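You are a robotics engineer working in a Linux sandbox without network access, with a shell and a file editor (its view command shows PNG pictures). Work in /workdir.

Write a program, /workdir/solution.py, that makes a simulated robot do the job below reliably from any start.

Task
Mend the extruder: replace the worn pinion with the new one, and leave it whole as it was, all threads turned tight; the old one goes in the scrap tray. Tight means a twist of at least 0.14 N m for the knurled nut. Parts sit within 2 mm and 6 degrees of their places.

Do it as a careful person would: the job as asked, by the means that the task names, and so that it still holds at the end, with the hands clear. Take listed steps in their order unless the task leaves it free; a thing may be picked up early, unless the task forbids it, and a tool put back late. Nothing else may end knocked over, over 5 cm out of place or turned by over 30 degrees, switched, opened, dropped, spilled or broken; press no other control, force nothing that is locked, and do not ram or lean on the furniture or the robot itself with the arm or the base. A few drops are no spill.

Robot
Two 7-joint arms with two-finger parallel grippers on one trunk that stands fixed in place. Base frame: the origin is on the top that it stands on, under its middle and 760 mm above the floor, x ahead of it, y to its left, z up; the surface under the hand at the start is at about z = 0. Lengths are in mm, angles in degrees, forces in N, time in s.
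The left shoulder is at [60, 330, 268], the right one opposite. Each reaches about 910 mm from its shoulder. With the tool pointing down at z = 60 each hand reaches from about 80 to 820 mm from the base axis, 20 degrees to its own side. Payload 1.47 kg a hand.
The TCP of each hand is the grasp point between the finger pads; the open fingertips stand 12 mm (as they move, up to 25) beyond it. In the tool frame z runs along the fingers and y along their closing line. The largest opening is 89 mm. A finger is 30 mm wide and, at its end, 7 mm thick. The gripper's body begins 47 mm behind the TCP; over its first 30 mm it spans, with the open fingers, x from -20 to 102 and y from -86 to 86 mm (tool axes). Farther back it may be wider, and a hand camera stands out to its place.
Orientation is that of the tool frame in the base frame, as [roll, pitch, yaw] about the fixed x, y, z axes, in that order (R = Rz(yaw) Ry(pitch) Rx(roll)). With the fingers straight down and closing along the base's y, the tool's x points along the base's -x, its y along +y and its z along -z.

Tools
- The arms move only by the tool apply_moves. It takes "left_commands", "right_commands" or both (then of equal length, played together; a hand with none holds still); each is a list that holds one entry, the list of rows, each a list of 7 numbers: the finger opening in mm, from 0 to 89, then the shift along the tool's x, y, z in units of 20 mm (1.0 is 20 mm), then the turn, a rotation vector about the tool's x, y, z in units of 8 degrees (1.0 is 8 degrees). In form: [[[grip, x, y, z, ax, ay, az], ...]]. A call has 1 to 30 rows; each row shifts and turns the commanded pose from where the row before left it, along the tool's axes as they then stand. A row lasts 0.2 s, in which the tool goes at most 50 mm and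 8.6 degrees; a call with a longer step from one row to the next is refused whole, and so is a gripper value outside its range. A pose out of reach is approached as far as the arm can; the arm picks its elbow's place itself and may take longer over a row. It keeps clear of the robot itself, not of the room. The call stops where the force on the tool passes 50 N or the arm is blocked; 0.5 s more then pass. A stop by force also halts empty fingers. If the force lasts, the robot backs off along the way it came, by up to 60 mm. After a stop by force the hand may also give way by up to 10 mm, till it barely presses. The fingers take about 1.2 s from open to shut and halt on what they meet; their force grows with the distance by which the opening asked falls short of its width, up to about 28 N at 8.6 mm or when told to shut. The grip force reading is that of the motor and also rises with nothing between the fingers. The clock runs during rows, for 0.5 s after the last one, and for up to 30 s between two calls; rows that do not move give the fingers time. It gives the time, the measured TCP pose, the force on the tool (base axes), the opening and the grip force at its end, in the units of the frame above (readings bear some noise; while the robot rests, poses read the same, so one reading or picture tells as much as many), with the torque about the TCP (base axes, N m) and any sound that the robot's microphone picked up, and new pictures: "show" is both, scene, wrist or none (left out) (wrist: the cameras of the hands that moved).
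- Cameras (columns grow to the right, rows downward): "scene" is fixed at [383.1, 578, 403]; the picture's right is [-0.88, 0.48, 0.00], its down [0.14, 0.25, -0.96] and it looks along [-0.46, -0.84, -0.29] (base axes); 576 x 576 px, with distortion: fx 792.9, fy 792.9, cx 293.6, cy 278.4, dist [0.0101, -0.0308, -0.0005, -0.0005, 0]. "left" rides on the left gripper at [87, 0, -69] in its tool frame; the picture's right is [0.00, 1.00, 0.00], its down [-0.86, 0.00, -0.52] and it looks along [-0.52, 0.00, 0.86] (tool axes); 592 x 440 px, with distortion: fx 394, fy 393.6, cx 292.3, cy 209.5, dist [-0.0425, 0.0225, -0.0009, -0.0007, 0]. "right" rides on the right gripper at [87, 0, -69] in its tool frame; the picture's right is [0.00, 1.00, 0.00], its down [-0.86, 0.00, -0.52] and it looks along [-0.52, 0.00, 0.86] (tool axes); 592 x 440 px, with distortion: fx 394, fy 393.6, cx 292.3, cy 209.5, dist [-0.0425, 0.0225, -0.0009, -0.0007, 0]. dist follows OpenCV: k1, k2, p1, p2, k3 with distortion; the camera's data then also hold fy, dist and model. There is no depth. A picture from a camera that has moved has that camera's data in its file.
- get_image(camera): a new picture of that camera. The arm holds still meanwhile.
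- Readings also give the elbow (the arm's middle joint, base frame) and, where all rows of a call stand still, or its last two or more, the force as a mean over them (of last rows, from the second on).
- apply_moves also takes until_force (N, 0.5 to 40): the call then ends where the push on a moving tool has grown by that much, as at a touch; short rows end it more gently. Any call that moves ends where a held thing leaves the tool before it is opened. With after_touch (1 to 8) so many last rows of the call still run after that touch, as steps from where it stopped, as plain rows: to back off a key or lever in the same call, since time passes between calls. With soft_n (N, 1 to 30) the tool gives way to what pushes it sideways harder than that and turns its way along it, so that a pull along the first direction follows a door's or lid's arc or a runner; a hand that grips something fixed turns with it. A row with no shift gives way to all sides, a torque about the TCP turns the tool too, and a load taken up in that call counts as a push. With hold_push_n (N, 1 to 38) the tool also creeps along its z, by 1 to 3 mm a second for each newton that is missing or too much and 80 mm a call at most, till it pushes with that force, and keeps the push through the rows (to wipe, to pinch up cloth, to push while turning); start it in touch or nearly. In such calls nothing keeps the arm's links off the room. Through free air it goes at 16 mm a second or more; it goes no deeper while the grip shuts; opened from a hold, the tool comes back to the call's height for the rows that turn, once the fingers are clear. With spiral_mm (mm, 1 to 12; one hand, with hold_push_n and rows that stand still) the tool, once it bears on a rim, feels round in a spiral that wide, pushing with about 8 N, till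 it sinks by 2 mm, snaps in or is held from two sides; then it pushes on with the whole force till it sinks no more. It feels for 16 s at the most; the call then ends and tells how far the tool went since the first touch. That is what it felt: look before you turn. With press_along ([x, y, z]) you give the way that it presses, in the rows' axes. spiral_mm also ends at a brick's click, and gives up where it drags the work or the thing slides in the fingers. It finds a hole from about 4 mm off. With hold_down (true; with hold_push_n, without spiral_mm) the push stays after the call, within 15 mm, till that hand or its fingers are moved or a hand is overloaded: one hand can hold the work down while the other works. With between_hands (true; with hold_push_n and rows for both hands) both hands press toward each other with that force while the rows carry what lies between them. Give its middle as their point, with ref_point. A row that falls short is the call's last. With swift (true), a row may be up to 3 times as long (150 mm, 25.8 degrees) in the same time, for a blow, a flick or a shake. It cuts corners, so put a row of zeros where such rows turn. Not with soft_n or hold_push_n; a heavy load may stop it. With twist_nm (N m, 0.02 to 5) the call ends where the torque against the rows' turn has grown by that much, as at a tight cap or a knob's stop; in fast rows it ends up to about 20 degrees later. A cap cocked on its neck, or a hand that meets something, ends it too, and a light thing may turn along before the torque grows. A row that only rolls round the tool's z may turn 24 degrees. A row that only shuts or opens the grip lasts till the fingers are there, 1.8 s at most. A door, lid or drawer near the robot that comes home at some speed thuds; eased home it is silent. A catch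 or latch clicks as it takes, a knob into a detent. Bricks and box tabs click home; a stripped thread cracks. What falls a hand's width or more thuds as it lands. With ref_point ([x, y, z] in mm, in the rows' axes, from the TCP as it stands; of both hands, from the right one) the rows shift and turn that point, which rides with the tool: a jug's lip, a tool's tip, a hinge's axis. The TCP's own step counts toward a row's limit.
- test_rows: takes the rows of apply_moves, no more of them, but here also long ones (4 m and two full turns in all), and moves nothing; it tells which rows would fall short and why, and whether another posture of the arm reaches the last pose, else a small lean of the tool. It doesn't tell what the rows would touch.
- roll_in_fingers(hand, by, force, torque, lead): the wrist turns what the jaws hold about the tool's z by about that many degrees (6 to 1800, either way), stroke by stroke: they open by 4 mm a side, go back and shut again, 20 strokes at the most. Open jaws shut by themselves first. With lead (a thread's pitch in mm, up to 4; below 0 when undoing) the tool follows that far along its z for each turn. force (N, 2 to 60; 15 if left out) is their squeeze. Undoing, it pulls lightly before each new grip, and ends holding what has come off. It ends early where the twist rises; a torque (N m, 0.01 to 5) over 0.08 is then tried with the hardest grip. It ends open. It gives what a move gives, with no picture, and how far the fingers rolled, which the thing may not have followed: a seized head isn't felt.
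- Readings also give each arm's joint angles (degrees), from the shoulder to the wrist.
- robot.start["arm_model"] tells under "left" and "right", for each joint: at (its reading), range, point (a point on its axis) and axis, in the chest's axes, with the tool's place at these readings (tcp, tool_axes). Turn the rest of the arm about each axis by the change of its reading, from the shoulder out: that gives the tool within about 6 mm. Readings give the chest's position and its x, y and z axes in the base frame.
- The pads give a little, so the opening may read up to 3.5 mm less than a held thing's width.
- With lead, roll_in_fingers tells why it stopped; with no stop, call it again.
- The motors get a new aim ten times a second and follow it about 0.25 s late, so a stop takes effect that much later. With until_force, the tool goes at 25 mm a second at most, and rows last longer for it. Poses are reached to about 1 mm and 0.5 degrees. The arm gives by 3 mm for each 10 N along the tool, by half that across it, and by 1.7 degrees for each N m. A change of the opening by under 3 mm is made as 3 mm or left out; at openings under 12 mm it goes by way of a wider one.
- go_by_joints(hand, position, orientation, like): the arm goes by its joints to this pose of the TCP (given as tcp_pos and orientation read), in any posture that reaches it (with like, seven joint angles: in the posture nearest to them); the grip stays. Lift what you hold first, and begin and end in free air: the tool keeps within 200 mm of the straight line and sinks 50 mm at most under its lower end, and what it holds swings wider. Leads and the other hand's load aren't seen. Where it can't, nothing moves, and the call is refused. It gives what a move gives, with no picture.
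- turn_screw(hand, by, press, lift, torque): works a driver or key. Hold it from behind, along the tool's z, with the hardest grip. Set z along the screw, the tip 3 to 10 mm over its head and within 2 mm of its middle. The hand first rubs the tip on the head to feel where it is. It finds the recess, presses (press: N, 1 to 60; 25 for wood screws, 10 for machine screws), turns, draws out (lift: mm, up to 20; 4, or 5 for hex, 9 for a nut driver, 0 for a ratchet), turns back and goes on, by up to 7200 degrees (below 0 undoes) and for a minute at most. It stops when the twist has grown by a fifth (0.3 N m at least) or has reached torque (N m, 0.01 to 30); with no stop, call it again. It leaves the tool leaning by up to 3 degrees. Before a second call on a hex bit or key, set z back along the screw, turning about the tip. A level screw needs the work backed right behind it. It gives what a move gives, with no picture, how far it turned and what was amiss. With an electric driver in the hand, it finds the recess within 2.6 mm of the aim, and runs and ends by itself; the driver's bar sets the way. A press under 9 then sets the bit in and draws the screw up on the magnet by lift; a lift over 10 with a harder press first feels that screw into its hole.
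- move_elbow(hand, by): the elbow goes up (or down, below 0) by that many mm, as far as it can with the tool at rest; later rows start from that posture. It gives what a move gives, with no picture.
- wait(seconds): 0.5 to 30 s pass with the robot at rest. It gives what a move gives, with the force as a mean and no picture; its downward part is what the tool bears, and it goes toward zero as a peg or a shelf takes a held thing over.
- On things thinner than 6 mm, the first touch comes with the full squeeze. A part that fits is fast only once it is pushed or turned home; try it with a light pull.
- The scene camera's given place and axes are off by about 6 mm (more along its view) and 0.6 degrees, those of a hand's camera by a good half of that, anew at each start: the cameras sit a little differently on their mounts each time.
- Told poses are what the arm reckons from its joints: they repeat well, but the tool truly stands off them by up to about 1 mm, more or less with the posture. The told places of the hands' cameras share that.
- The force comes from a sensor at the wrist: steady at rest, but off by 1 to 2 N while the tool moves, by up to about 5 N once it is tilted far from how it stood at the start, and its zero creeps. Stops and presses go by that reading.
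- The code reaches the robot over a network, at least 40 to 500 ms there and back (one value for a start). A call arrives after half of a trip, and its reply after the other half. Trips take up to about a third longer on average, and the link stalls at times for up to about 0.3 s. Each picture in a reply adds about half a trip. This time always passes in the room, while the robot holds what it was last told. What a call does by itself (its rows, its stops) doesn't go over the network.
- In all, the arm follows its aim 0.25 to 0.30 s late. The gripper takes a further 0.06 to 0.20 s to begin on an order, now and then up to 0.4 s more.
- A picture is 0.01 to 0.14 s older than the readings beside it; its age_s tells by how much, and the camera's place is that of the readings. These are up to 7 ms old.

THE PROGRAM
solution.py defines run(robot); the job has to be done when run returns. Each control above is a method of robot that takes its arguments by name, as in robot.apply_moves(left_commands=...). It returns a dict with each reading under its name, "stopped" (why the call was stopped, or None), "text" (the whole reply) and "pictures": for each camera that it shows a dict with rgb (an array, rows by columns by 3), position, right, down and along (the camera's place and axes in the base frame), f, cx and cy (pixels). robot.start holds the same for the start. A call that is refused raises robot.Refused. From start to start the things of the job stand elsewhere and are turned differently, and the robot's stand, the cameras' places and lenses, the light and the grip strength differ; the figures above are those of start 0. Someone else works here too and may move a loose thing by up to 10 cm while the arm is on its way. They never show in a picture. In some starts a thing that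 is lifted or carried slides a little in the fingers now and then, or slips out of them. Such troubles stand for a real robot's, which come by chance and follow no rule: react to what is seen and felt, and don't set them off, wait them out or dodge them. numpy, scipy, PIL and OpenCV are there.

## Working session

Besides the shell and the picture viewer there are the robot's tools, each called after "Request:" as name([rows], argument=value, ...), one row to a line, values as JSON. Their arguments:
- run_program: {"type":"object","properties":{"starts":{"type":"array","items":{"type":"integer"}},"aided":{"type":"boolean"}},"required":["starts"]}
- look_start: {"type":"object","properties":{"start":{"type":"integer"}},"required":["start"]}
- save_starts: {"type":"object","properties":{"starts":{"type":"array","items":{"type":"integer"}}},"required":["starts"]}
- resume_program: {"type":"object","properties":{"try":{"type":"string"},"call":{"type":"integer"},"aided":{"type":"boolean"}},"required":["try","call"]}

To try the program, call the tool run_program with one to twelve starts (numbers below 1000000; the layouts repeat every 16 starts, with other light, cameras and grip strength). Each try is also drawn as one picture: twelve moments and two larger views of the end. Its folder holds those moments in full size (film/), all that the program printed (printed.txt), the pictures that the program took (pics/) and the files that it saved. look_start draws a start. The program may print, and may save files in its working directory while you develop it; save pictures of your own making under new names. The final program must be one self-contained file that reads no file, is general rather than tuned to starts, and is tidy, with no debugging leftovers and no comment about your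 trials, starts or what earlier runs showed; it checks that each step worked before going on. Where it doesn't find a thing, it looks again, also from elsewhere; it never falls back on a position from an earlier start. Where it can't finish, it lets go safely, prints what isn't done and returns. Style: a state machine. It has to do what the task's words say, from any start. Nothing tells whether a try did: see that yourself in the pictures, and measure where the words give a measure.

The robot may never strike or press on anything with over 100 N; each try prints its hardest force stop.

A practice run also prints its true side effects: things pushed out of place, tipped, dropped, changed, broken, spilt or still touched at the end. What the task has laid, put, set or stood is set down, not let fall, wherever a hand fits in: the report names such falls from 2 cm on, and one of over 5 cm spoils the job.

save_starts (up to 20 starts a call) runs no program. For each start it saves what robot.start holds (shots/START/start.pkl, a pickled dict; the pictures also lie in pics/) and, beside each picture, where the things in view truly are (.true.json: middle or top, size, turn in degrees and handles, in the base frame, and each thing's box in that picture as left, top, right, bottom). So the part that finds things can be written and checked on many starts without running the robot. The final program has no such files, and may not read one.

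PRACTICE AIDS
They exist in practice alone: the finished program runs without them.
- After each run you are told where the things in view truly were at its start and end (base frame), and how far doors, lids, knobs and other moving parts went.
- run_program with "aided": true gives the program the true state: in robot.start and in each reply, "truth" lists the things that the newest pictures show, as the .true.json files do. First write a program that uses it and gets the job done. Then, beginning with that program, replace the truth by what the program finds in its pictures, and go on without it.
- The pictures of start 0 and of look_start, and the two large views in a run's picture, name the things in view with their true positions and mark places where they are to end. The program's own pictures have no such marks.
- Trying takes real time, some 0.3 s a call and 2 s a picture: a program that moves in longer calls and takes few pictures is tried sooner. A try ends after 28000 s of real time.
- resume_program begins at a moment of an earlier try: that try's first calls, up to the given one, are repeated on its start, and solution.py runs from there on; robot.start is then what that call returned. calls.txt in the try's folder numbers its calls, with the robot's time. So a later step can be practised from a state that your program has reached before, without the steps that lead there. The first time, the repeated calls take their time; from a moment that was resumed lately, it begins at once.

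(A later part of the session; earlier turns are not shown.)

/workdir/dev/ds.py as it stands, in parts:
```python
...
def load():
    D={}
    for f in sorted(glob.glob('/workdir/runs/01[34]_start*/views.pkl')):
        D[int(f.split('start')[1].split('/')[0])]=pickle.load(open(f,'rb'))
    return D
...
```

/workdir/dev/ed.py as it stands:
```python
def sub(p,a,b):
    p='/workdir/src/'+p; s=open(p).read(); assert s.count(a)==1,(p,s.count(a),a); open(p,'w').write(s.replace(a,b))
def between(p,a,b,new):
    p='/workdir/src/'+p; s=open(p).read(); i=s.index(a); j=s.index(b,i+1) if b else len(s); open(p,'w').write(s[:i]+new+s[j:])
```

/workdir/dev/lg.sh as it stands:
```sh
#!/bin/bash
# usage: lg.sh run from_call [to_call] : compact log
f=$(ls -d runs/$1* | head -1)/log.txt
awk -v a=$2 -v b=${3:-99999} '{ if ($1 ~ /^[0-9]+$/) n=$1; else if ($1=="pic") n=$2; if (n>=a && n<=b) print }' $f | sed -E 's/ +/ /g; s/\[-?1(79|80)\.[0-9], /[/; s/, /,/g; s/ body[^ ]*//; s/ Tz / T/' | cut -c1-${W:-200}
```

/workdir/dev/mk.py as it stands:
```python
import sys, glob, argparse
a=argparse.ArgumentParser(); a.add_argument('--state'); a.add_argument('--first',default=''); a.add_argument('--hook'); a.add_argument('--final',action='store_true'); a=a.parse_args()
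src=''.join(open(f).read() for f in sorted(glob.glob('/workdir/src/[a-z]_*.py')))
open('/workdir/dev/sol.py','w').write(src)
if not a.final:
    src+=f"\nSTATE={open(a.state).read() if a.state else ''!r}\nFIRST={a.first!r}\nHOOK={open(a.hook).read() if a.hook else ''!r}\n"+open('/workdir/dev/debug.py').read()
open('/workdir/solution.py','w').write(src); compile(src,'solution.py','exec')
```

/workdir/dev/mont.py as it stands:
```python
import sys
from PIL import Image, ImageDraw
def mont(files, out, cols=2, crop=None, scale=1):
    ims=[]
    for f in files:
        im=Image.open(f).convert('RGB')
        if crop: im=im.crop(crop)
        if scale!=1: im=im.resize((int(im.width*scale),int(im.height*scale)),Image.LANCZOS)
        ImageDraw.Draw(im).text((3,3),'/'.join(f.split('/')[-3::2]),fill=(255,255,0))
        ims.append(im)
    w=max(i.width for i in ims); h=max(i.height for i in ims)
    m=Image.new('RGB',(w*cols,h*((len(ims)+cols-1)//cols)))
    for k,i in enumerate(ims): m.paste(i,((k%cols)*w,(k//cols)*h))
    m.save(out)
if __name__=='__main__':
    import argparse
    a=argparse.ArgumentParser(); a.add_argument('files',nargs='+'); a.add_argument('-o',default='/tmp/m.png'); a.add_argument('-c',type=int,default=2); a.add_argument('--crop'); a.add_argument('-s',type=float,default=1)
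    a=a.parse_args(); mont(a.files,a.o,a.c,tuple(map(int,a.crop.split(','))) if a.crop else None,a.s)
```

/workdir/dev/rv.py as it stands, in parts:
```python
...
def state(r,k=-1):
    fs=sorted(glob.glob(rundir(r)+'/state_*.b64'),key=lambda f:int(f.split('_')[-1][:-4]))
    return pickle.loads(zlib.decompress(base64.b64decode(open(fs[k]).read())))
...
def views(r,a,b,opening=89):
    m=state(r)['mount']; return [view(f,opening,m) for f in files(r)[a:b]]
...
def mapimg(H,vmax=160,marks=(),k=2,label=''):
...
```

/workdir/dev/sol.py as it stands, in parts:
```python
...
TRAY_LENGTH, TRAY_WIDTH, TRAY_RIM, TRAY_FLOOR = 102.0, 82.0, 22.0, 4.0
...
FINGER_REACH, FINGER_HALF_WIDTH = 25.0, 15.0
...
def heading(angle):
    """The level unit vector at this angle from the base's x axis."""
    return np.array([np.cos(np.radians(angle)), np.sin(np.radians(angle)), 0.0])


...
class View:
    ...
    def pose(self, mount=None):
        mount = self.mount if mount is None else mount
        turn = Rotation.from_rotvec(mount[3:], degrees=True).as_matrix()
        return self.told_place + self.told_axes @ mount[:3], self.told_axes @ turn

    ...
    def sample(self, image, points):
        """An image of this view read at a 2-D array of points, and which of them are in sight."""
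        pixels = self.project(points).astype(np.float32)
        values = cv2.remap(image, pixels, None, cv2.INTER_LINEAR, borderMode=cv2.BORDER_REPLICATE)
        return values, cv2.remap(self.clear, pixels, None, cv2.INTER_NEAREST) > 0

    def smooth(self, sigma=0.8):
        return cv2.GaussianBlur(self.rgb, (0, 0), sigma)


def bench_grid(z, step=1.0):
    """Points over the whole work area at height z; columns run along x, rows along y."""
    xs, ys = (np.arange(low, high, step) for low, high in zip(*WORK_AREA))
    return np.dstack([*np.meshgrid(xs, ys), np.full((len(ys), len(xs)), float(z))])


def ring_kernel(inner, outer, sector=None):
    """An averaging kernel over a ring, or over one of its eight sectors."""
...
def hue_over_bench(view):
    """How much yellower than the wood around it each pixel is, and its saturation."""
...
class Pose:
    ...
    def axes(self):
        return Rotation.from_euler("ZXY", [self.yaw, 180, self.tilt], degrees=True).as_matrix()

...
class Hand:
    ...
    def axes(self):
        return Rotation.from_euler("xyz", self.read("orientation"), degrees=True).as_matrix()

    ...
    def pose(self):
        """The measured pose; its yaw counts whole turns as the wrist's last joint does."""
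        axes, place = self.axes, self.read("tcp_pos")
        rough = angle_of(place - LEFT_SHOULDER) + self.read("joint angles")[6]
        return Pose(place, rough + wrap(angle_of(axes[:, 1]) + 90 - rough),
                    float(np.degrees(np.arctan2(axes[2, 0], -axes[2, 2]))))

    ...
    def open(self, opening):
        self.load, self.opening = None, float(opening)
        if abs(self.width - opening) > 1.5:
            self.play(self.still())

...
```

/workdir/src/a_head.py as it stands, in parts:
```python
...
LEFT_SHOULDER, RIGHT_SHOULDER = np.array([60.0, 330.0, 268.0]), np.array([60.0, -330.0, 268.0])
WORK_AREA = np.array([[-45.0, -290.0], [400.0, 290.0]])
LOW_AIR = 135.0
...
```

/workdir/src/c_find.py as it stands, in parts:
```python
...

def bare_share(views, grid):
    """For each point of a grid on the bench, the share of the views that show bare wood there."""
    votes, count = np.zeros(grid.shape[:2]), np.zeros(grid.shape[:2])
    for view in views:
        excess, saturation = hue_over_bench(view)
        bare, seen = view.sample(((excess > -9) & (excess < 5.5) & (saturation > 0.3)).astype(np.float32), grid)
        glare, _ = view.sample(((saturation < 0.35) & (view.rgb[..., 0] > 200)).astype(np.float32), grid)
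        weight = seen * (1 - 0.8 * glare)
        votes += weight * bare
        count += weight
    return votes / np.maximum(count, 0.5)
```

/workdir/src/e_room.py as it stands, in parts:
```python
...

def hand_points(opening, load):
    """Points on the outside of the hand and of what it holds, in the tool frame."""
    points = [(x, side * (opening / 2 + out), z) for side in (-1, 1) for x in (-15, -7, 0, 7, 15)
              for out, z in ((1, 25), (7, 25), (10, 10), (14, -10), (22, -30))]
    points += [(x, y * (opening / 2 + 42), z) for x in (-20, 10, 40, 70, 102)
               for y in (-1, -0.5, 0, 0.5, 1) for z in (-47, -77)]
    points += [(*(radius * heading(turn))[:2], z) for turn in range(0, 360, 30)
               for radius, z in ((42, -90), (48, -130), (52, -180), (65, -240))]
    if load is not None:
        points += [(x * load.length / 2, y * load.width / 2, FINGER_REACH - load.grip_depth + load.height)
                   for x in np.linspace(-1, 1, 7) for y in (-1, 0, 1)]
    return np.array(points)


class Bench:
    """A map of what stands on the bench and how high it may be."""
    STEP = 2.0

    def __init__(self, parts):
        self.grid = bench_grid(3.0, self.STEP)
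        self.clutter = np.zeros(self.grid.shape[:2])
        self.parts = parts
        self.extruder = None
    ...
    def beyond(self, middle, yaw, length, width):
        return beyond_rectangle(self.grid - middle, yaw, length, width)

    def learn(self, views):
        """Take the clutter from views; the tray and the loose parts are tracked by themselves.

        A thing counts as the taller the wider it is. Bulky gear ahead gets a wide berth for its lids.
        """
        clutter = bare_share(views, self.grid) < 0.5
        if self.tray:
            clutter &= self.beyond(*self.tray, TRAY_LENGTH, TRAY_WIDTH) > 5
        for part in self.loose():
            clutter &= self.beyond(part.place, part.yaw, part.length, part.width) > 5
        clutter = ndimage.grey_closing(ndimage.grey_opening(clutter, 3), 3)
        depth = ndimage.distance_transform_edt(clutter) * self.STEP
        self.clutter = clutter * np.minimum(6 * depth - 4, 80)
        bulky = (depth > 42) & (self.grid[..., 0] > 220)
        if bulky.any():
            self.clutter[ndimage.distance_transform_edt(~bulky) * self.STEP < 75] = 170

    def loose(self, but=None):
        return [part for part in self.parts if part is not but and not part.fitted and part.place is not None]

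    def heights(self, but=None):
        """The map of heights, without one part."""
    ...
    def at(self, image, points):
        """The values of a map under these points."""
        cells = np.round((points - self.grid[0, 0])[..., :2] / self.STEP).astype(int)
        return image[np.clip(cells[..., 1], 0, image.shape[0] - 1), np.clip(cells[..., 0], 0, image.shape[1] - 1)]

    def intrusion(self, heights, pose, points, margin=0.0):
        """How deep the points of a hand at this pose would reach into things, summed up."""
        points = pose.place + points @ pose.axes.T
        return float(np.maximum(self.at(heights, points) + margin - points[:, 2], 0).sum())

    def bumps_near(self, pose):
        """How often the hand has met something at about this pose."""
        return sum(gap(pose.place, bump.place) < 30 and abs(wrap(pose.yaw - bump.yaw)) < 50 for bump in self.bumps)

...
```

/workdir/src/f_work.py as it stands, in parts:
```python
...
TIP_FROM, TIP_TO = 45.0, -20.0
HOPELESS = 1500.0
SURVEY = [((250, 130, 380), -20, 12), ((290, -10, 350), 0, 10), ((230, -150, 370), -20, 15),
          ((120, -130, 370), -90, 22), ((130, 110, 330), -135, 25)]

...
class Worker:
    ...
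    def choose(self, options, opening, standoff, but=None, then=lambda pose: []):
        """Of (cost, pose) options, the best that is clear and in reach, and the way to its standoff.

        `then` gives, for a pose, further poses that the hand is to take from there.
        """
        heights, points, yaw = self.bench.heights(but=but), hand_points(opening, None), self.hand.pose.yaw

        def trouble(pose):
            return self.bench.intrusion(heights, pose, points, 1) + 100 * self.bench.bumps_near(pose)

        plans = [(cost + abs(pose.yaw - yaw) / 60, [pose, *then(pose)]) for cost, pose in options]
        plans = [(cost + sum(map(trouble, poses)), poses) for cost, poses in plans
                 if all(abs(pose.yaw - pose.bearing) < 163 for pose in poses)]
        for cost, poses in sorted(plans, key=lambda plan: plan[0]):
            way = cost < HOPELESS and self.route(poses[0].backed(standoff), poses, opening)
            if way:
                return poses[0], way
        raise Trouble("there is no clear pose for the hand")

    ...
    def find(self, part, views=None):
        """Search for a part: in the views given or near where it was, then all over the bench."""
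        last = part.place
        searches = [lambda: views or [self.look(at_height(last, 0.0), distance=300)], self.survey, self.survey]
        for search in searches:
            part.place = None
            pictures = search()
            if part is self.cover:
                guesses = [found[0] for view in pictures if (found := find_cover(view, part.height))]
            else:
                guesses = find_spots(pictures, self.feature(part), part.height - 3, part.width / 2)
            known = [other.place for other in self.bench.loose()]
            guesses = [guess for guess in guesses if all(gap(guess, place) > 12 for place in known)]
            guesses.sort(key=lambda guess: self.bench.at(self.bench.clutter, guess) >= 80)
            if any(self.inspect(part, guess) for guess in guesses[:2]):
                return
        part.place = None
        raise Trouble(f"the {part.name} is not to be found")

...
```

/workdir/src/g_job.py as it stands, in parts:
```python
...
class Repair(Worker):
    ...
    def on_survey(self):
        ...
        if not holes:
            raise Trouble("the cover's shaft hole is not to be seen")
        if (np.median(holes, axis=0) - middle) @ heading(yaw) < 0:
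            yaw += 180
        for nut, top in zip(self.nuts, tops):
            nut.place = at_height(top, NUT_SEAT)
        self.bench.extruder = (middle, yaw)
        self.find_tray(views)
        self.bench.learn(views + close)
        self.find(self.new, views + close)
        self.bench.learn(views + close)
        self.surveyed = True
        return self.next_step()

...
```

View /tmp/m.png

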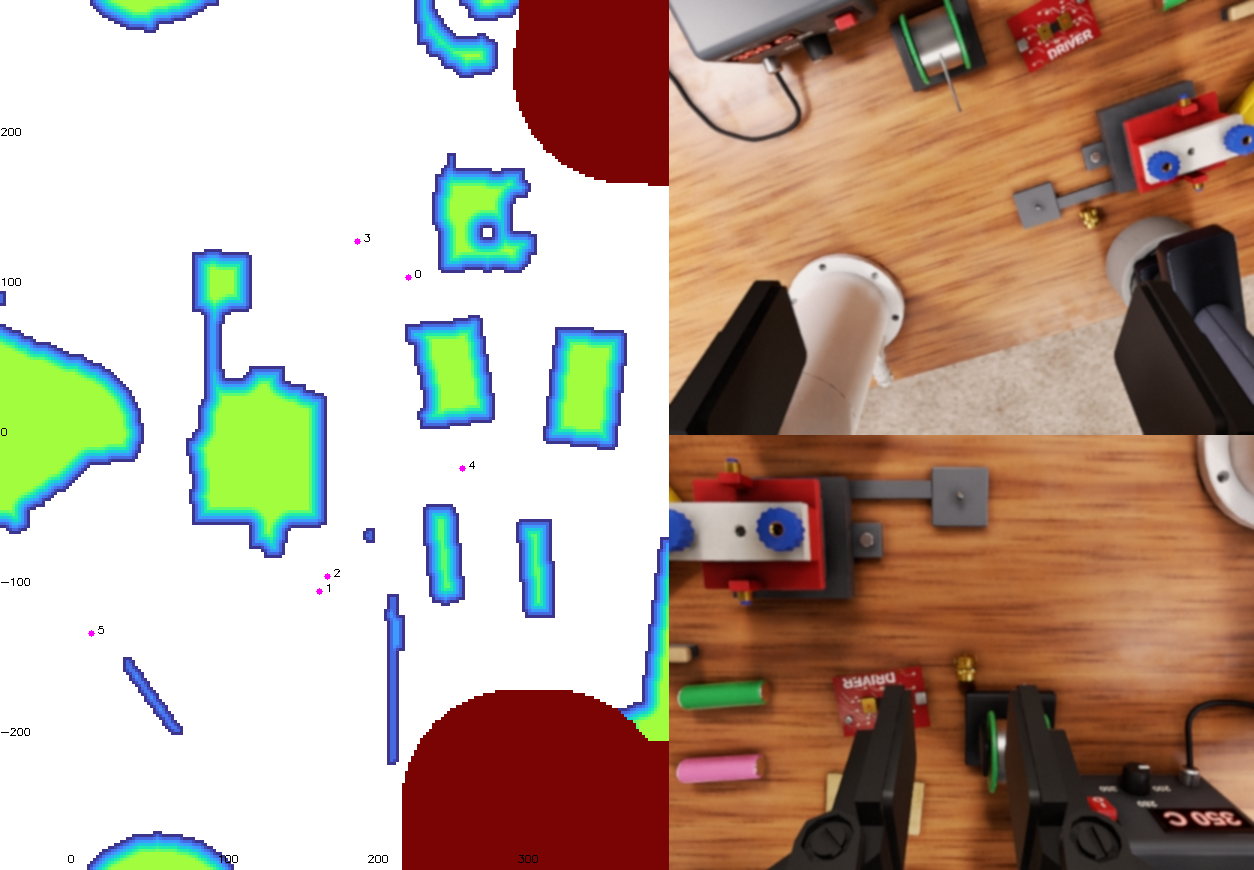

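```bash
cd /workdir && python3 dev/mont.py runs/023_start132/film/04_212s.png runs/023_start132/film/05_295s.png runs/023_start132/film/07_577s.png runs/023_start132/film/03_143s.png -c 2 && python3 -c "
from PIL import Image; print(Image.open('/tmp/m.png').size)"
```

```text
(1280, 800)
```

View /tmp/m.png

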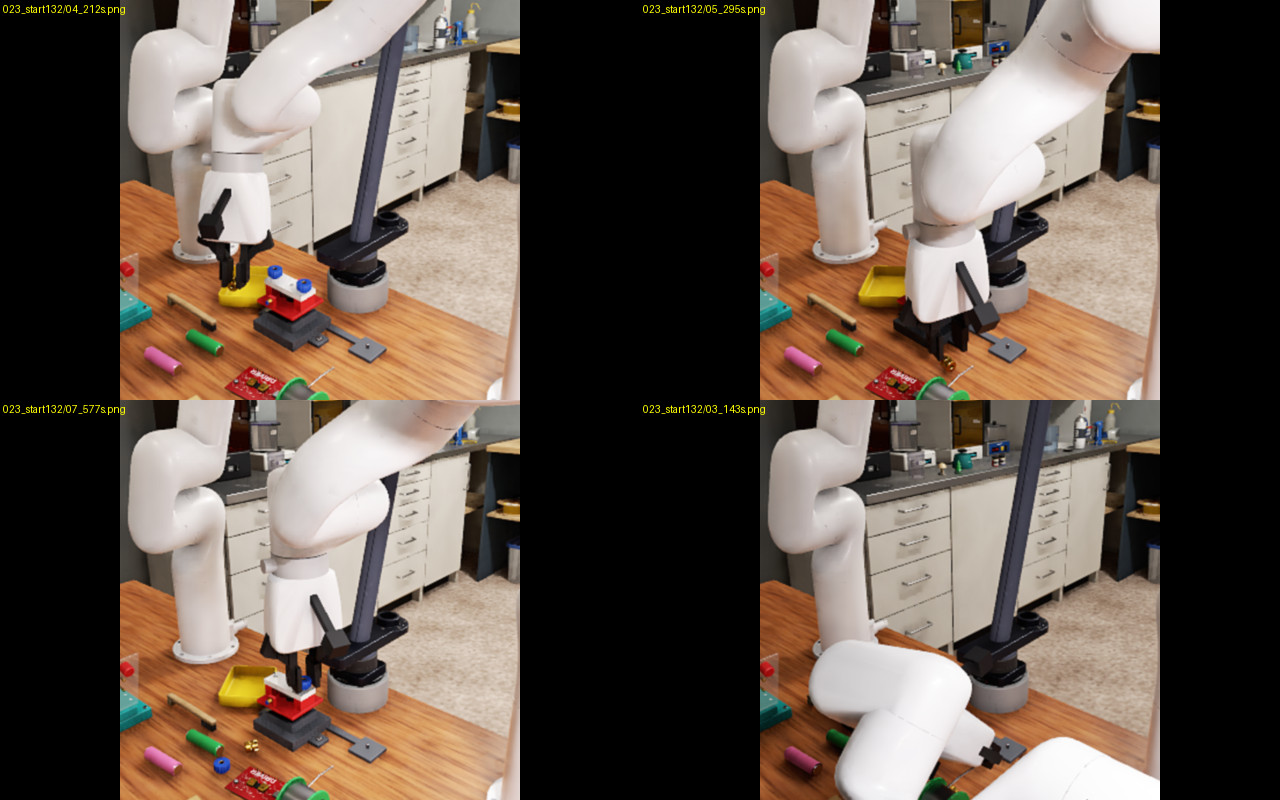

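```bash
cd /workdir && cat > /tmp/carve.py <<'E'
import sys; sys.path.insert(0,'/workdir/dev')
from rv import *; from sol import *
out=[]
for r in ('023_start132','023_start130','023_start140'):
    vs=views(r,0,10); masks=[]
    for v in vs:
        e,s=hue_over_bench(v); masks.append(((e>-9)&(e<5.5)&(s>0.3)).astype(np.float32))
    H=0; 
    g0=bench_grid(3,2.0); H=np.zeros(g0.shape[:2]); 
    cols=[]
    for z in range(3,100,6):
        g=bench_grid(z,2.0); S=[v.sample(m,g) for v,m in zip(vs,masks)]
        votes=sum(p*s for p,s in S); n=sum(s*1.0 for p,s in S)
        H[(votes<0.8)&(n>=2)]=z
    # colour spread on the bench plane
    S=[v.sample(np.log(v.smooth(1.5)+20)-np.median(np.log(v.rgb+20)[m>0],0),g0) for v,m in zip(vs,masks)]
    W=np.array([s for p,s in S])[...,None]*1.0; P=np.array([p for p,s in S]); mu=(P*W).sum(0)/np.maximum(W.sum(0),1)
    sd=np.sqrt((((P-mu)**2)*W).sum(0).sum(-1)/np.maximum(W.sum(0)[...,0],1))
    out.append(np.vstack([mapimg(H,100),mapimg(sd*100+1,100)]))
cv2.imwrite('/tmp/m.png',np.hstack(out))
E
python3 /tmp/carve.py
```

```text
(no output)
```

View /tmp/m.png

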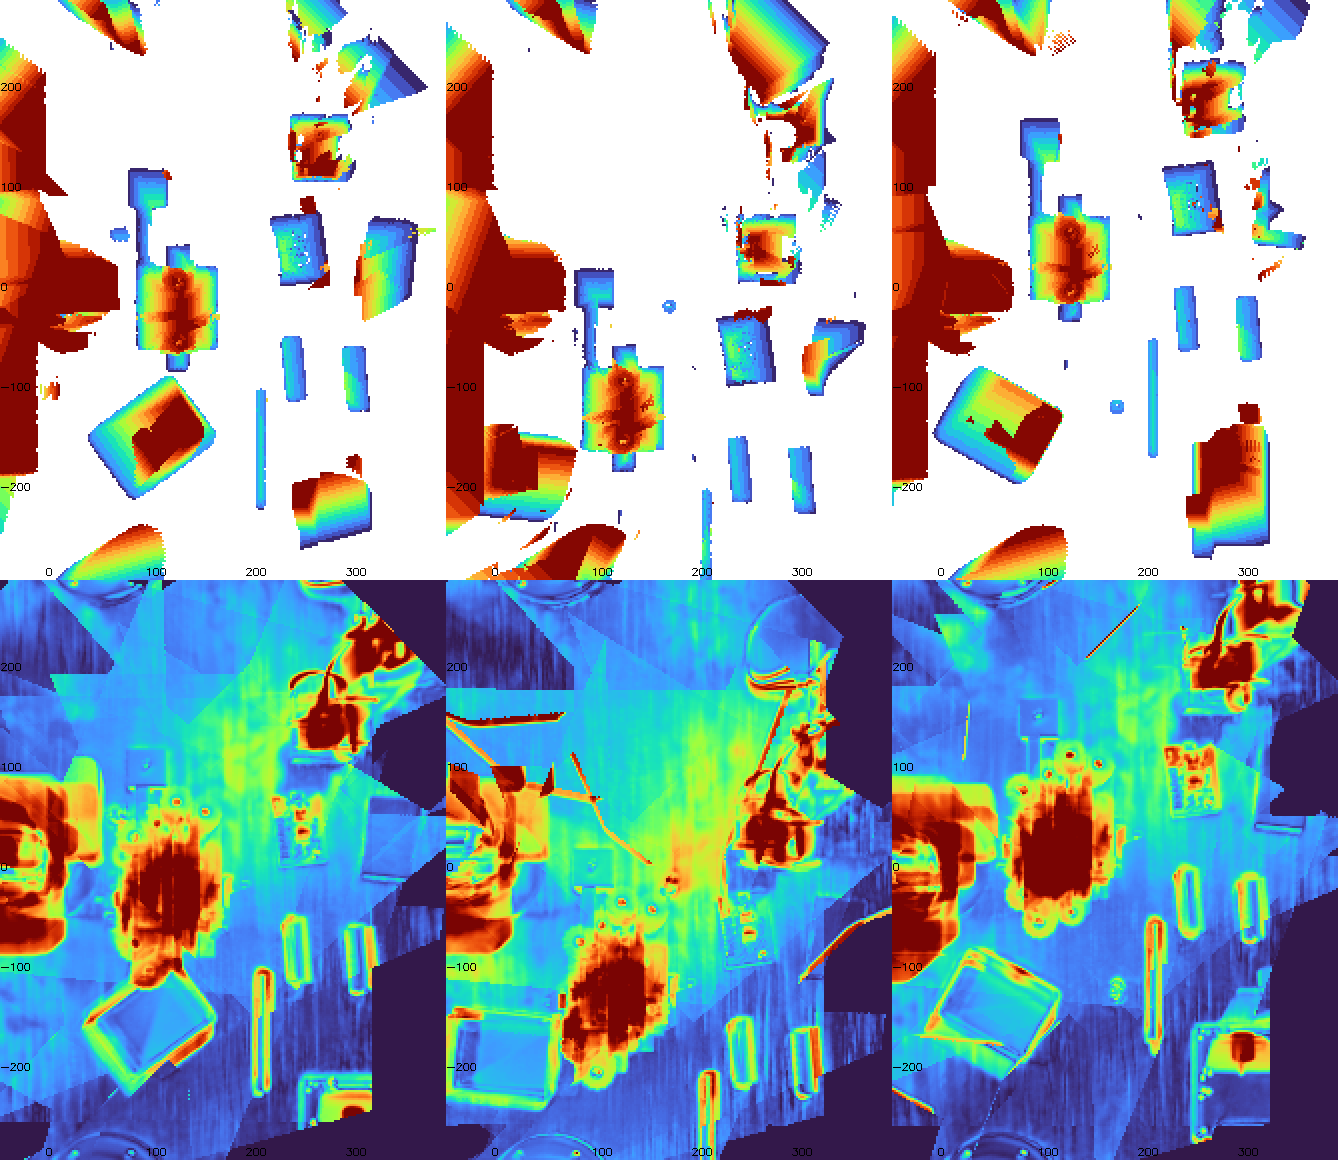

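```bash
cd /workdir && python3 - <<'E'
import sys; sys.path.insert(0,'dev')
from ed import *
between('c_find.py','def bare_share',None,'''def bare_share(views, points):
    """For each of a 2-D array of points, the share of the views that show bare wood behind it."""
    votes, count = np.zeros(points.shape[:2]), np.zeros(points.shape[:2])
    for view in views:
        excess, saturation = hue_over_bench(view)
        bare = (excess > -9) & (excess < 5.5) & (saturation > 0.3)
        glare = (saturation < 0.35) & (view.rgb[..., 0] > 200)
        masks, seen = view.sample(np.dstack([bare, glare]).astype(np.float32), points)
        weight = seen * (1 - 0.8 * masks[..., 1])
        votes += weight * masks[..., 0]
        count += weight
    return votes / np.maximum(count, 0.5)


''')
between('e_room.py','def hand_points','class Bench','''def hand_points(opening, load):
    """Points on the outside of the hand and of what it holds, in the tool frame."""
    knuckles = 56 + 0.36 * opening
    points = [(x, side * (opening / 2 + out), z) for side in (-1, 1) for x in (-15, -7, 0, 7, 15)
              for out, z in ((1, 25), (7, 25), (10, 10), (14, -10), (22, -30))]
    points += product((-18, 0, 18), np.linspace(-knuckles, knuckles, 9), (-47, -70))
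    points += product((60, 80, 102), (-24, 0, 24), (-47, -90))
    points += [(*(heading(turn)[:2] * radii), z) for turn in range(0, 360, 20) for radii, z in
               (((40, 56), -77), ((40, 56), -105), ((48, 56), -135), ((52, 52), -180), ((65, 65), -240))]
    if load is not None:
        points += [(x * load.length / 2, y * load.width / 2, FINGER_REACH - load.grip_depth + load.height)
                   for x in np.linspace(-1, 1, 7) for y in (-1, 0, 1)]
    return np.array(points)


''')
between('e_room.py','    def learn','    def loose','''    def learn(self, views):
        """Map the clutter: it reaches up as far as the views show no bare wood behind it.

        The tray is tracked by itself. Bulky gear ahead gets a wide berth, for its clear lids do not show.
        """
        solid = bare_share(views, self.grid) < 0.5
        solid &= self.beyond(*self.tray, TRAY_LENGTH, TRAY_WIDTH) > 5
        solid = ndimage.grey_closing(ndimage.grey_opening(solid, 3), 3)
        bulky = (ndimage.distance_transform_edt(solid) * self.STEP > 42) & (self.grid[..., 0] > 220)
        self.clutter = 9.0 * solid
        for z in range(9, 80, 8):
            solid = solid & ndimage.grey_closing(bare_share(views, bench_grid(z, self.STEP)) < 0.2, 5)
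            self.clutter[solid] = z + 8
        if bulky.any():
            self.clutter[ndimage.distance_transform_edt(~bulky) * self.STEP < 75] = 170

    def set_apart(self, part):
        """Take a part out of the clutter, to be tracked by itself."""
        self.clutter[self.beyond(part.place, part.yaw, part.length, part.width) < 5] = 0

''')
between('e_room.py','    def intrusion','    def bumps_near','''    def intrusion(self, heights, pose, points, margin=0.0, above=-np.inf):
        """How deep the points of a hand at this pose would reach into things, summed up over those above a height."""
        points = pose.place + points @ pose.axes.T
        return float(np.maximum(self.at(heights, points) + margin - points[:, 2], 0)[points[:, 2] > above].sum())

''')
sub('f_work.py','''        heights, points, yaw = self.bench.heights(but=but), hand_points(opening, None), self.hand.pose.yaw

        def trouble(pose):
            return self.bench.intrusion(heights, pose, points, 1) + 100 * self.bench.bumps_near(pose)
''','''        bench, points, yaw = self.bench, hand_points(opening, None), self.hand.pose.yaw
        heights = bench.heights(but=but)
        overhangs = cv2.dilate(heights, (ring_kernel(0, OVERHANG / bench.STEP) > 0).astype(np.uint8))

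        def trouble(pose):
            return (bench.intrusion(heights, pose, points, 1) + 100 * bench.bumps_near(pose)
                    + 0.08 * bench.intrusion(overhangs, pose, points, above=45))
''')
sub('f_work.py','HOPELESS = 1500.0\n','HOPELESS = 1500.0\nOVERHANG = 28.0\n')
sub('g_job.py','''        self.bench.learn(views + close)
        self.surveyed''','''        self.bench.set_apart(self.new)
        self.surveyed''')
E
python3 dev/mk.py; cat > /tmp/carve.py <<'E'
import sys,time; sys.path.insert(0,'/workdir/dev')
from rv import *; from sol import *
out=[]
for r in ('023_start132','023_start130','023_start140','023_start133','021_start115','021_start126'):
    vs=views(r,0,10); s=state(r,1); b=Bench([]); b.tray=s['bench']['tray']; b.extruder=s['bench']['extruder']; t=time.time(); b.learn(vs); print(time.time()-t)
    out.append(mapimg(b.heights(),100))
cv2.imwrite('/tmp/m.png',np.vstack([np.hstack(out[:3]),np.hstack(out[3:])]))
E
python3 /tmp/carve.py; cat dev/t_park.py
```

```text
4.595727205276489
4.608112573623657
4.271936416625977
4.188575506210327
4.427981376647949
4.309374809265137
import sys; sys.path.insert(0,'/workdir/dev')
from rv import *; from sol import *; import ds, time
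D=ds.load(); M=pickle.load(open('dev/mounts.pkl','rb')); ims=[]
class Rb: start={}
for k in (96,97,98,99,100,101,102,103,104,105,107,108,10,14):
    V=D[k]; w=Worker(Rb); m,tops=M[k]
    vs=[View(v['pic'],v['w'],m) for v in V if v['hand']=='left']
    w.bench.extruder=(tops.mean(0),90.); t=[t for v in vs if (t:=find_tray(v))]; w.bench.tray=t[0] if t else None
    w.new.place=at_height(ds.tr(V,'pinion')['centre'],0); w.bench.learn(vs); res=[]
    for j,part in enumerate((w.cover,*w.nuts,w.cover)):
        part.hold=grip_point(part,0); t0=time.time()
        o=w.set_down_options(part,0,lambda s,y:0); H=w.bench.heights(but=part); pts=hand_points(part.opening,None)
        r=sorted(((c+w.bench.intrusion(H,p,pts,1),i) for i,(c,p) in enumerate(o) if abs(p.yaw-p.bearing)<163))
        c,i=r[0]; p=o[i][1]
        if j==0: w.bench.kept_free[part]=p; continue
        part.place=at_height(p.place,0); part.yaw=p.yaw; part.fitted=False; res.append((p,part)); print(k,part.name,len(o),p.place[:2],round(p.yaw),round(c),end=' | ')
    print(round(time.time()-t0,2))
    im=mapimg(w.bench.heights(),170,k=1,label=str(k))
    for p,part in res: cv2.arrowedLine(im,(int((p.place[0]+45)/2),int((290-p.place[1])/2)),(int((p.place[0]+45+60*heading(p.yaw)[0])/2),int((290-p.place[1]-60*heading(p.yaw)[1])/2)),(255,0,255))
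    ims.append(im)
cv2.imwrite('/tmp/m.png',np.vstack([np.hstack(ims[:7]),np.hstack(ims[7:])]))
```

View /tmp/m.png

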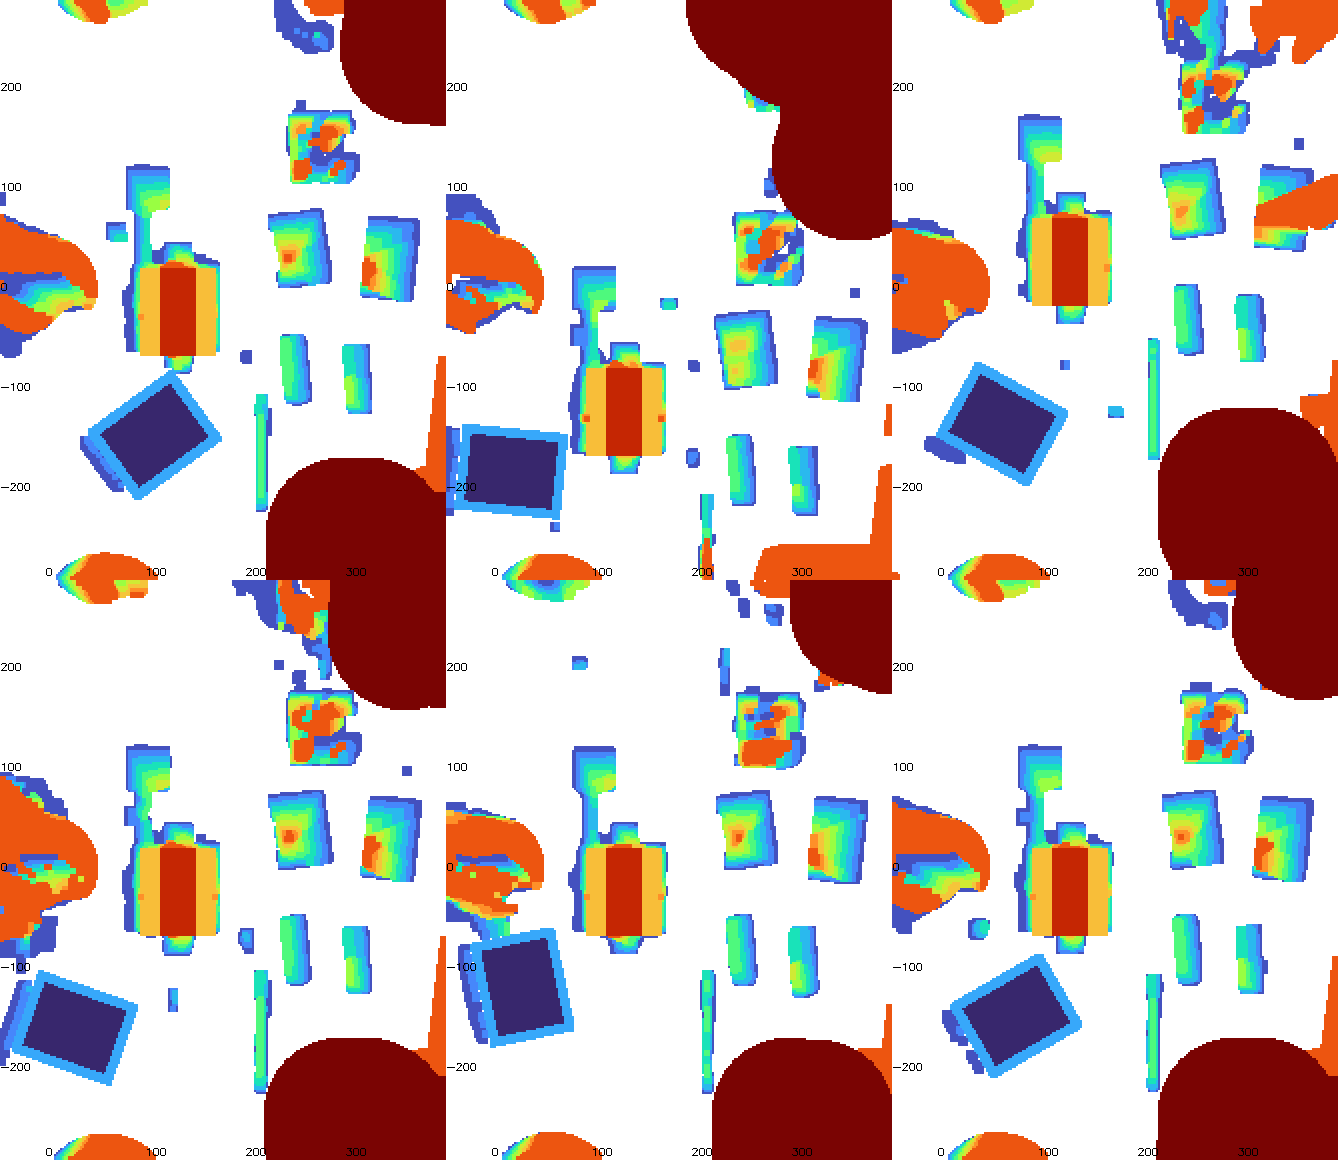

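```bash
cd /workdir && python3 - <<'E'
import sys; sys.path.insert(0,'dev')
from ed import *
sub('e_room.py','''        for z in range(9, 80, 8):
            solid = solid & ndimage.grey_closing(bare_share(views, bench_grid(z, self.STEP)) < 0.2, 5)
            self.clutter[solid] = z + 8
''','''        for z in range(12, 80, 9):
            solid = solid & ndimage.grey_closing(bare_share(views, bench_grid(z, self.STEP)) < 0.1, 9)
            self.clutter[solid] = z + 5
''')
sub('a_head.py','[[-45.0, -290.0], [400.0, 290.0]]','[[-45.0, -320.0], [400.0, 290.0]]')
sub('f_work.py','self.bench.at(self.bench.clutter, guess) >= 80','self.bench.at(self.bench.clutter, guess) > 50')
E
python3 dev/mk.py; python3 /tmp/carve.py
```

```text
4.221709489822388
4.1529927253723145
4.027173757553101
4.183645486831665
4.227773189544678
4.113304138183594
```

View /tmp/m.png

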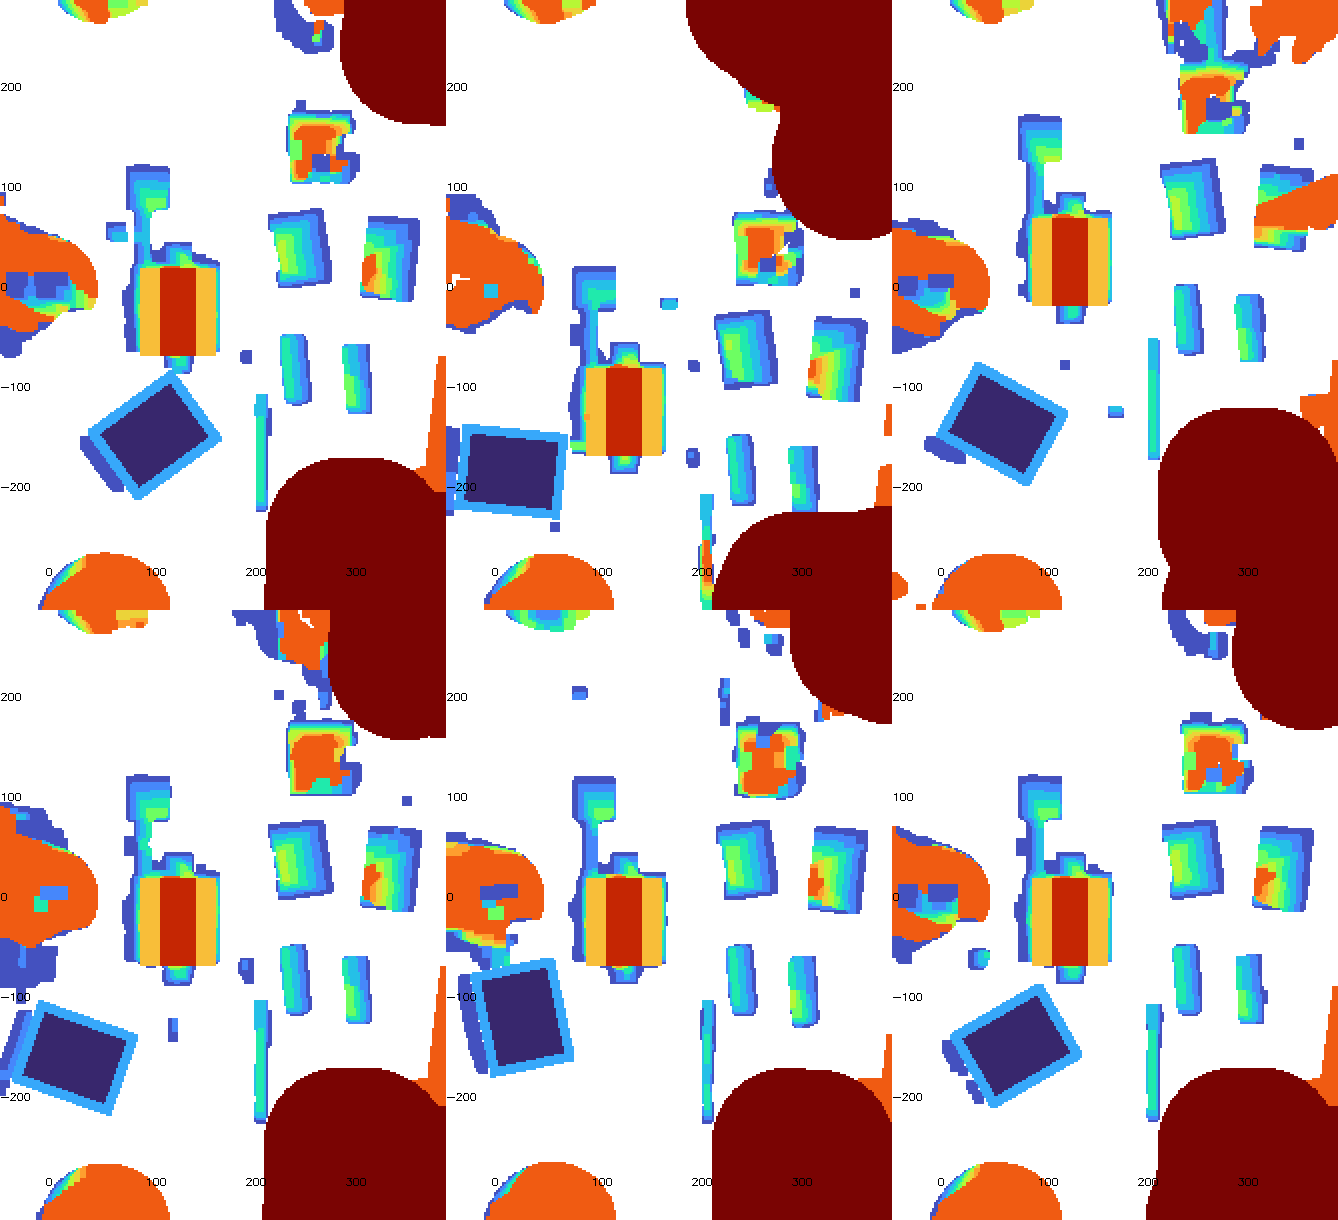

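```bash
cd /workdir && W=200 dev/lg.sh 023_start132 394 479 | sed -E 's/(knurle|worn|extrud|cover|body|scrap)[a-z]*\[[^ ]* ?//g; s/stopped in row.*/STOP/; s/\{.until_force.: /uf/' | grep -v 'sight\|choose .60' | cut -c1-150 | tail -75
```

```text
 419 739.4 T1 30 [250.4,-51.3,110.5] [-44.9,148.0] F [0.5,1.2,1.0] T0.14 w 28.8 J7 -156.6 
 420 740.4 1 [250.1,-51.4,110.3] [-45.0,148.1] F [0.7,1.2,0.9] T0.15 w 28.8 J7 -156.5 
 421 742.8 8 [249.2,-50.7,72.2] [-45.0,148.1] F [0.6,1.1,1.3] T0.15 w 28.8 J7 -157.1 uf7} 
 pic 422 pinion[209,-25,8]59/90 
 423 745.6 7 [229.1,-38.0,47.9] [-45.0,148.1] F [1.0,1.3,1.2] T0.18 w 28.8 J7 -157.4 uf7} 
 pic 424 pinion[209,-25,8]59/90 
 425 747.4 2 [223.5,-34.5,43.0] [-45.1,148.2] F [0.7,1.0,1.0] T0.14 w 28.8 J7 -157.8 uf7} 
 426 749.8 8 [213.1,-28.5,29.1] [-45.0,148.1] F [0.8,1.1,1.3] T0.16 w 28.8 J7 -158.2 uf4.0} 
 427 751.5 1 [213.0,-28.4,29.1] [-45.0,148.1] F [0.9,1.1,1.4] T0.17 w 15.6 J7 -158.2 
 close_on <new pinion [207. -24. 0.] 148.2 lying hold [-9.7 0. 20.2]> P([213. -27.7 29.8] -212 45) 28.00 -> True
 check_hold <new pinion [206.7 -24.4 -0. ] 148.2 lying hold [-9.7 0. 20.2]> -> 0.00
 428 752.9 3 [212.9,-28.3,41.0] [-45.0,148.1] F [0.9,1.2,1.3] T0.17 w 15.6 J7 -157.9 
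 pick <new pinion [206.7 -24.4 -0. ] 148.2 lying hold [-9.7 0. 20.2]> -> P([213. -27.7 29.8] -212 45)
 choose [144] 28.00 35 <new pinion [206.7 -24.4 -0. ] 148.2 lying hold [-9.7 0. 20.2]> -> [P([211.4 -29.7 29.1] -210 45) [P([212.9 -28.3 60. ] -212 45
 430 754.7 T1 3 [232.6,-41.7,60.0] [-45.1,150.0] F [0.8,1.3,1.2] T0.18 w 15.6 J7 -156.6 
 431 757.1 8 [217.0,-32.7,35.4] [-44.7,149.9] F [0.5,1.2,1.0] T0.15 w 15.6 J7 -157.0 uf7} 
 432 759.4 11 [214.6,-31.6,29.0] [-44.7,149.9] F [0.7,1.3,1.8] T0.15 w 15.6 J7 -157.0 uf3.0} STOP
 433 761.0 1 [214.6,-31.6,28.9] [-45.1,150.0] F [0.7,1.1,1.3] T0.15 w 27.5 J7 -156.9 
 434 762.8 5 [252.3,-52.7,71.1] [-45.3,150.1] F [0.8,1.2,1.3] T0.17 w 27.5 J7 -156.1 
 lower <new pinion [208.3 -27.9 0. ] 150.0 lying hold [-9.7 0. 20.2]> P([211.4 -29.7 29.1] -210 45) [P([212.9 -28.3 60. ] -212 45) P([232.9 -42.1 60. 
 choose [13] 28.00 60 -> [P([214.4 -31.5 29.8] -210 45) [P([252.3 -52.7 90. ] -210 45) P([251.2 -52.7 90. ] -210 45) P([251.2 -52.7 72.2] -210 45)]]
 436 764.5 T1 3 [250.7,-52.8,89.8] [-44.8,149.9] F [0.8,1.0,1.2] T0.14 w 27.5 J7 -155.5 
 437 766.1 4 [251.3,-52.4,71.9] [-44.8,150.0] F [0.7,1.2,1.2] T0.16 w 27.5 J7 -155.8 uf7} 
 pic 438 pinion[210,-29,8]60/90 
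 439 768.9 7 [230.1,-40.9,49.5] [-45.3,150.1] F [0.9,1.1,1.4] T0.17 w 27.5 J7 -155.9 uf7} 
 pic 440 pinion[210,-29,8]60/90 
 441 770.7 2 [225.0,-38.4,41.8] [-45.0,149.5] F [0.8,1.1,1.5] T0.14 w 27.5 J7 -156.6 uf7} 
 442 773.1 8 [214.4,-30.4,30.5] [-44.8,150.5] F [0.6,1.0,1.4] T0.13 w 27.5 J7 -156.2 uf4.0} 
 443 774.8 1 [214.1,-30.3,30.5] [-44.8,150.5] F [0.8,1.0,1.4] T0.14 w 15.6 J7 -156.2 
 close_on <new pinion [208. -28. 0.] 150.0 lying hold [-11.3 -0. 20.5]> P([214.1 -31.5 29.8] -210 45) 28.00 -> True
 check_hold <new pinion [208.5 -27.1 0. ] 150.0 lying hold [-11.3 -0. 20.5]> -> 0.00
 444 776.2 3 [214.1,-30.0,42.4] [-44.8,150.4] F [0.9,0.9,1.2] T0.13 w 15.6 J7 -156.7 
 pick <new pinion [208.5 -27.1 0. ] 150.0 lying hold [-11.3 -0. 20.5]> -> P([214.1 -31.5 29.8] -210 45)
 choose [144] 28.00 35 <new pinion [208.5 -27.1 0. ] 150.0 lying hold [-11.3 -0. 20.5]> -> [P([215.8 -43.3 29.1] -60 -20) [P([214.1 -30. 90. ] -210 45
 446 782.3 T1 25 [221.7,-54.3,89.6] [20.1,-60.0] F [0.2,0.8,0.8] T0.04 w 15.6 J7 9.4 
 447 785.5 12 [216.9,-46.3,37.4] [20.1,-60.1] F [0.0,0.5,0.8] T0.02 w 15.6 J7 9.9 uf7} 
 448 787.9 12 [216.9,-44.8,29.1] [20.1,-60.0] F [0.4,1.1,1.7] T0.07 w 15.6 J7 10.0 uf3.0} STOP
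 449 789.3 1 [217.0,-45.0,29.1] [20.1,-60.0] F [0.5,0.9,1.2] T0.06 w 27.5 J7 10.0 
 450 791.3 6 [227.1,-62.2,85.9] [20.1,-60.0] F [0.2,0.7,0.8] T0.05 w 27.5 J7 9.1 
 lower <new pinion [208.1 -29.5 0. ] 299.6 lying hold [-11.3 -0. 20.5]> P([215.8 -43.3 29.1] -60 -20) [P([214.1 -30. 90. ] -210 45) P([221.8 -53.6 90.
 452 793.9 T1 7 [185.2,9.9,109.5] [-10.2,-60.1] F [0.5,0.1,0.3] T0.0 w 27.5 J7 2.6 
 453 795.3 3 [185.5,9.7,96.1] [-10.1,-60.1] F [0.4,0.0,0.5] T0.01 w 27.5 J7 3.0 uf7} 
 pic 454 pinion[211,-38,9]-79/0 
 456 800.4 T1 18 [256.0,-38.1,110.4] [-10.1,-179.7] F [0.5,0.4,0.5] T0.03 w 27.5 J7 -129.6 
 457 801.8 3 [255.5,-37.5,96.5] [-9.7,179.9] F [0.5,0.2,0.7] T0.02 w 27.5 J7 -129.8 uf7} 
 pic 458 pinion[211,-38,9]-79/0 
 inspect <new pinion [210.7 -37.9 0. ] 299.6 hold [-11.3 -0. 20.5]> [208.1 -29.5 0. ] -> True
 choose [96] 28.00 60 <new pinion [210.7 -37.9 0. ] 299.6 hold [-11.3 -0. 20.5]> -> [P([210.7 -37.9 33. ] -90 0) [P([255.5 -37.5 110. ] -180 10) P([21
 choose [96] 28.00 60 -> [P([210.7 -37.9 33. ] -90 0) [P([255.5 -37.5 110. ] -180 10) P([210.7 -37.9 110. ] -90 0) P([210.7 -37.9 93. ] -90 0)]]
 461 806.6 T2 15 [211.2,-38.3,110.0] [0.0,-90.0] F [0.4,0.2,0.3] T0.02 w 27.5 J7 -22.7 
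 462 808.2 4 [210.7,-37.9,93.6] [0.0,-90.1] F [0.3,0.2,0.9] T0.01 w 27.5 J7 -22.5 uf7} 
 pic 463 pinion[211,-38,9]-79/0 
 464 810.8 7 [210.1,-37.3,58.8] [0.1,-90.1] F [0.4,0.2,0.7] T0.01 w 27.5 J7 -21.6 uf7} 
 pic 465 pinion[211,-38,9]-79/0 
 466 812.4 2 [211.6,-37.9,51.1] [0.0,-90.1] F [0.5,0.3,0.8] T0.02 w 27.5 J7 -21.5 uf7} 
 467 815.1 8 [210.2,-38.4,33.9] [0.0,-89.7] F [0.7,0.7,1.3] T0.0 w 27.5 J7 -21.9 uf4.0} STOP
 468 816.7 1 [210.2,-38.4,33.9] [0.0,-89.7] F [0.4,0.2,0.6] T0.02 w 15.6 J7 -21.8 
 close_on <new pinion [210.8 -37.6 0. ] 299.6 hold [-0.8 -0. 25.4]> P([210.8 -37.6 33. ] -90 0) 28.00 -> True
 pic 469 pinion[210,-38,9]-78/0 
 check_hold <new pinion [210.3 -37. 0. ] 299.6 hold [-1.4 -0.2 25.4]> -> 0.70
 470 818.6 3 [210.5,-37.7,46.3] [0.0,-89.7] F [0.5,0.3,0.5] T0.02 w 15.6 J7 -21.9 
 pick <new pinion [210.3 -37. 0. ] 299.6 hold [-1.4 -0.2 25.4]> -> P([210.8 -37.6 33. ] -90 0)
 472 821.2 T1 8 [131.0,-21.3,139.6] [0.0,-90.1] F [0.4,0.2,0.5] T0.02 w 15.6 J7 -13.7 
 473 822.5 2 [131.5,-21.8,131.3] [0.0,-90.1] F [0.4,0.2,0.7] T0.02 w 15.6 J7 -13.6 uf7} 
 pic 474 pinion[131,-21,106]-78/0 
 check_hold <new pinion [131.4 -20.3 97.4] 299.2 hold [-1.5 0.2 25.4]> -> 0.33
 475 824.7 5 [131.7,-21.6,109.7] [-0.2,-89.6] F [0.4,0.0,0.4] T0.02 w 15.6 J7 -13.5 uf7} 
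 476 826.5 24 [131.7,-21.6,105.9] [0.1,-89.6] F [0.4,0.4,0.9] T0.02 w 15.6 J7 -12.7 uf3.0} STOP
 477 830.9 3 [131.4,-20.3,83.8] [-0.1,-89.6] F [0.5,0.4,1.6] T0.01 w 15.6 J7 -12.5 {'hold_push_n': 6,'spiral_mm': 4} {'the left tool went since the fi
 slide_on <new pinion [131.3 -18.9 50. ] 299.2 hold [-1.5 0.2 25.4]> [131.6 -20.2 50. ] 72.20 -89.95 -> True
 478 832.3 1 [131.4,-20.5,83.7] [-0.1,-89.6] F [0.4,0.2,0.8] T0.02 w 21.6 J7 -12.5 
 479 834.1 5 [131.4,-20.3,133.7] [-0.2,-89.6] F [0.3,0.0,0.4] T0.01 w 21.6 J7 -13.6 
 on_fit_pinion -> State.FIT_COVER
== on_fit_cover call 479 t 834.1
 choose [[0 P([172.8 76.2 26.5] -180 0)] [45 P([169.1 76.2 29.5] -180 15)] [0 P([172.8 76.2 26.5] 0 0)]] 42.00 60 <cover [172.8 76.2 0. ] -179.7 hold 
```

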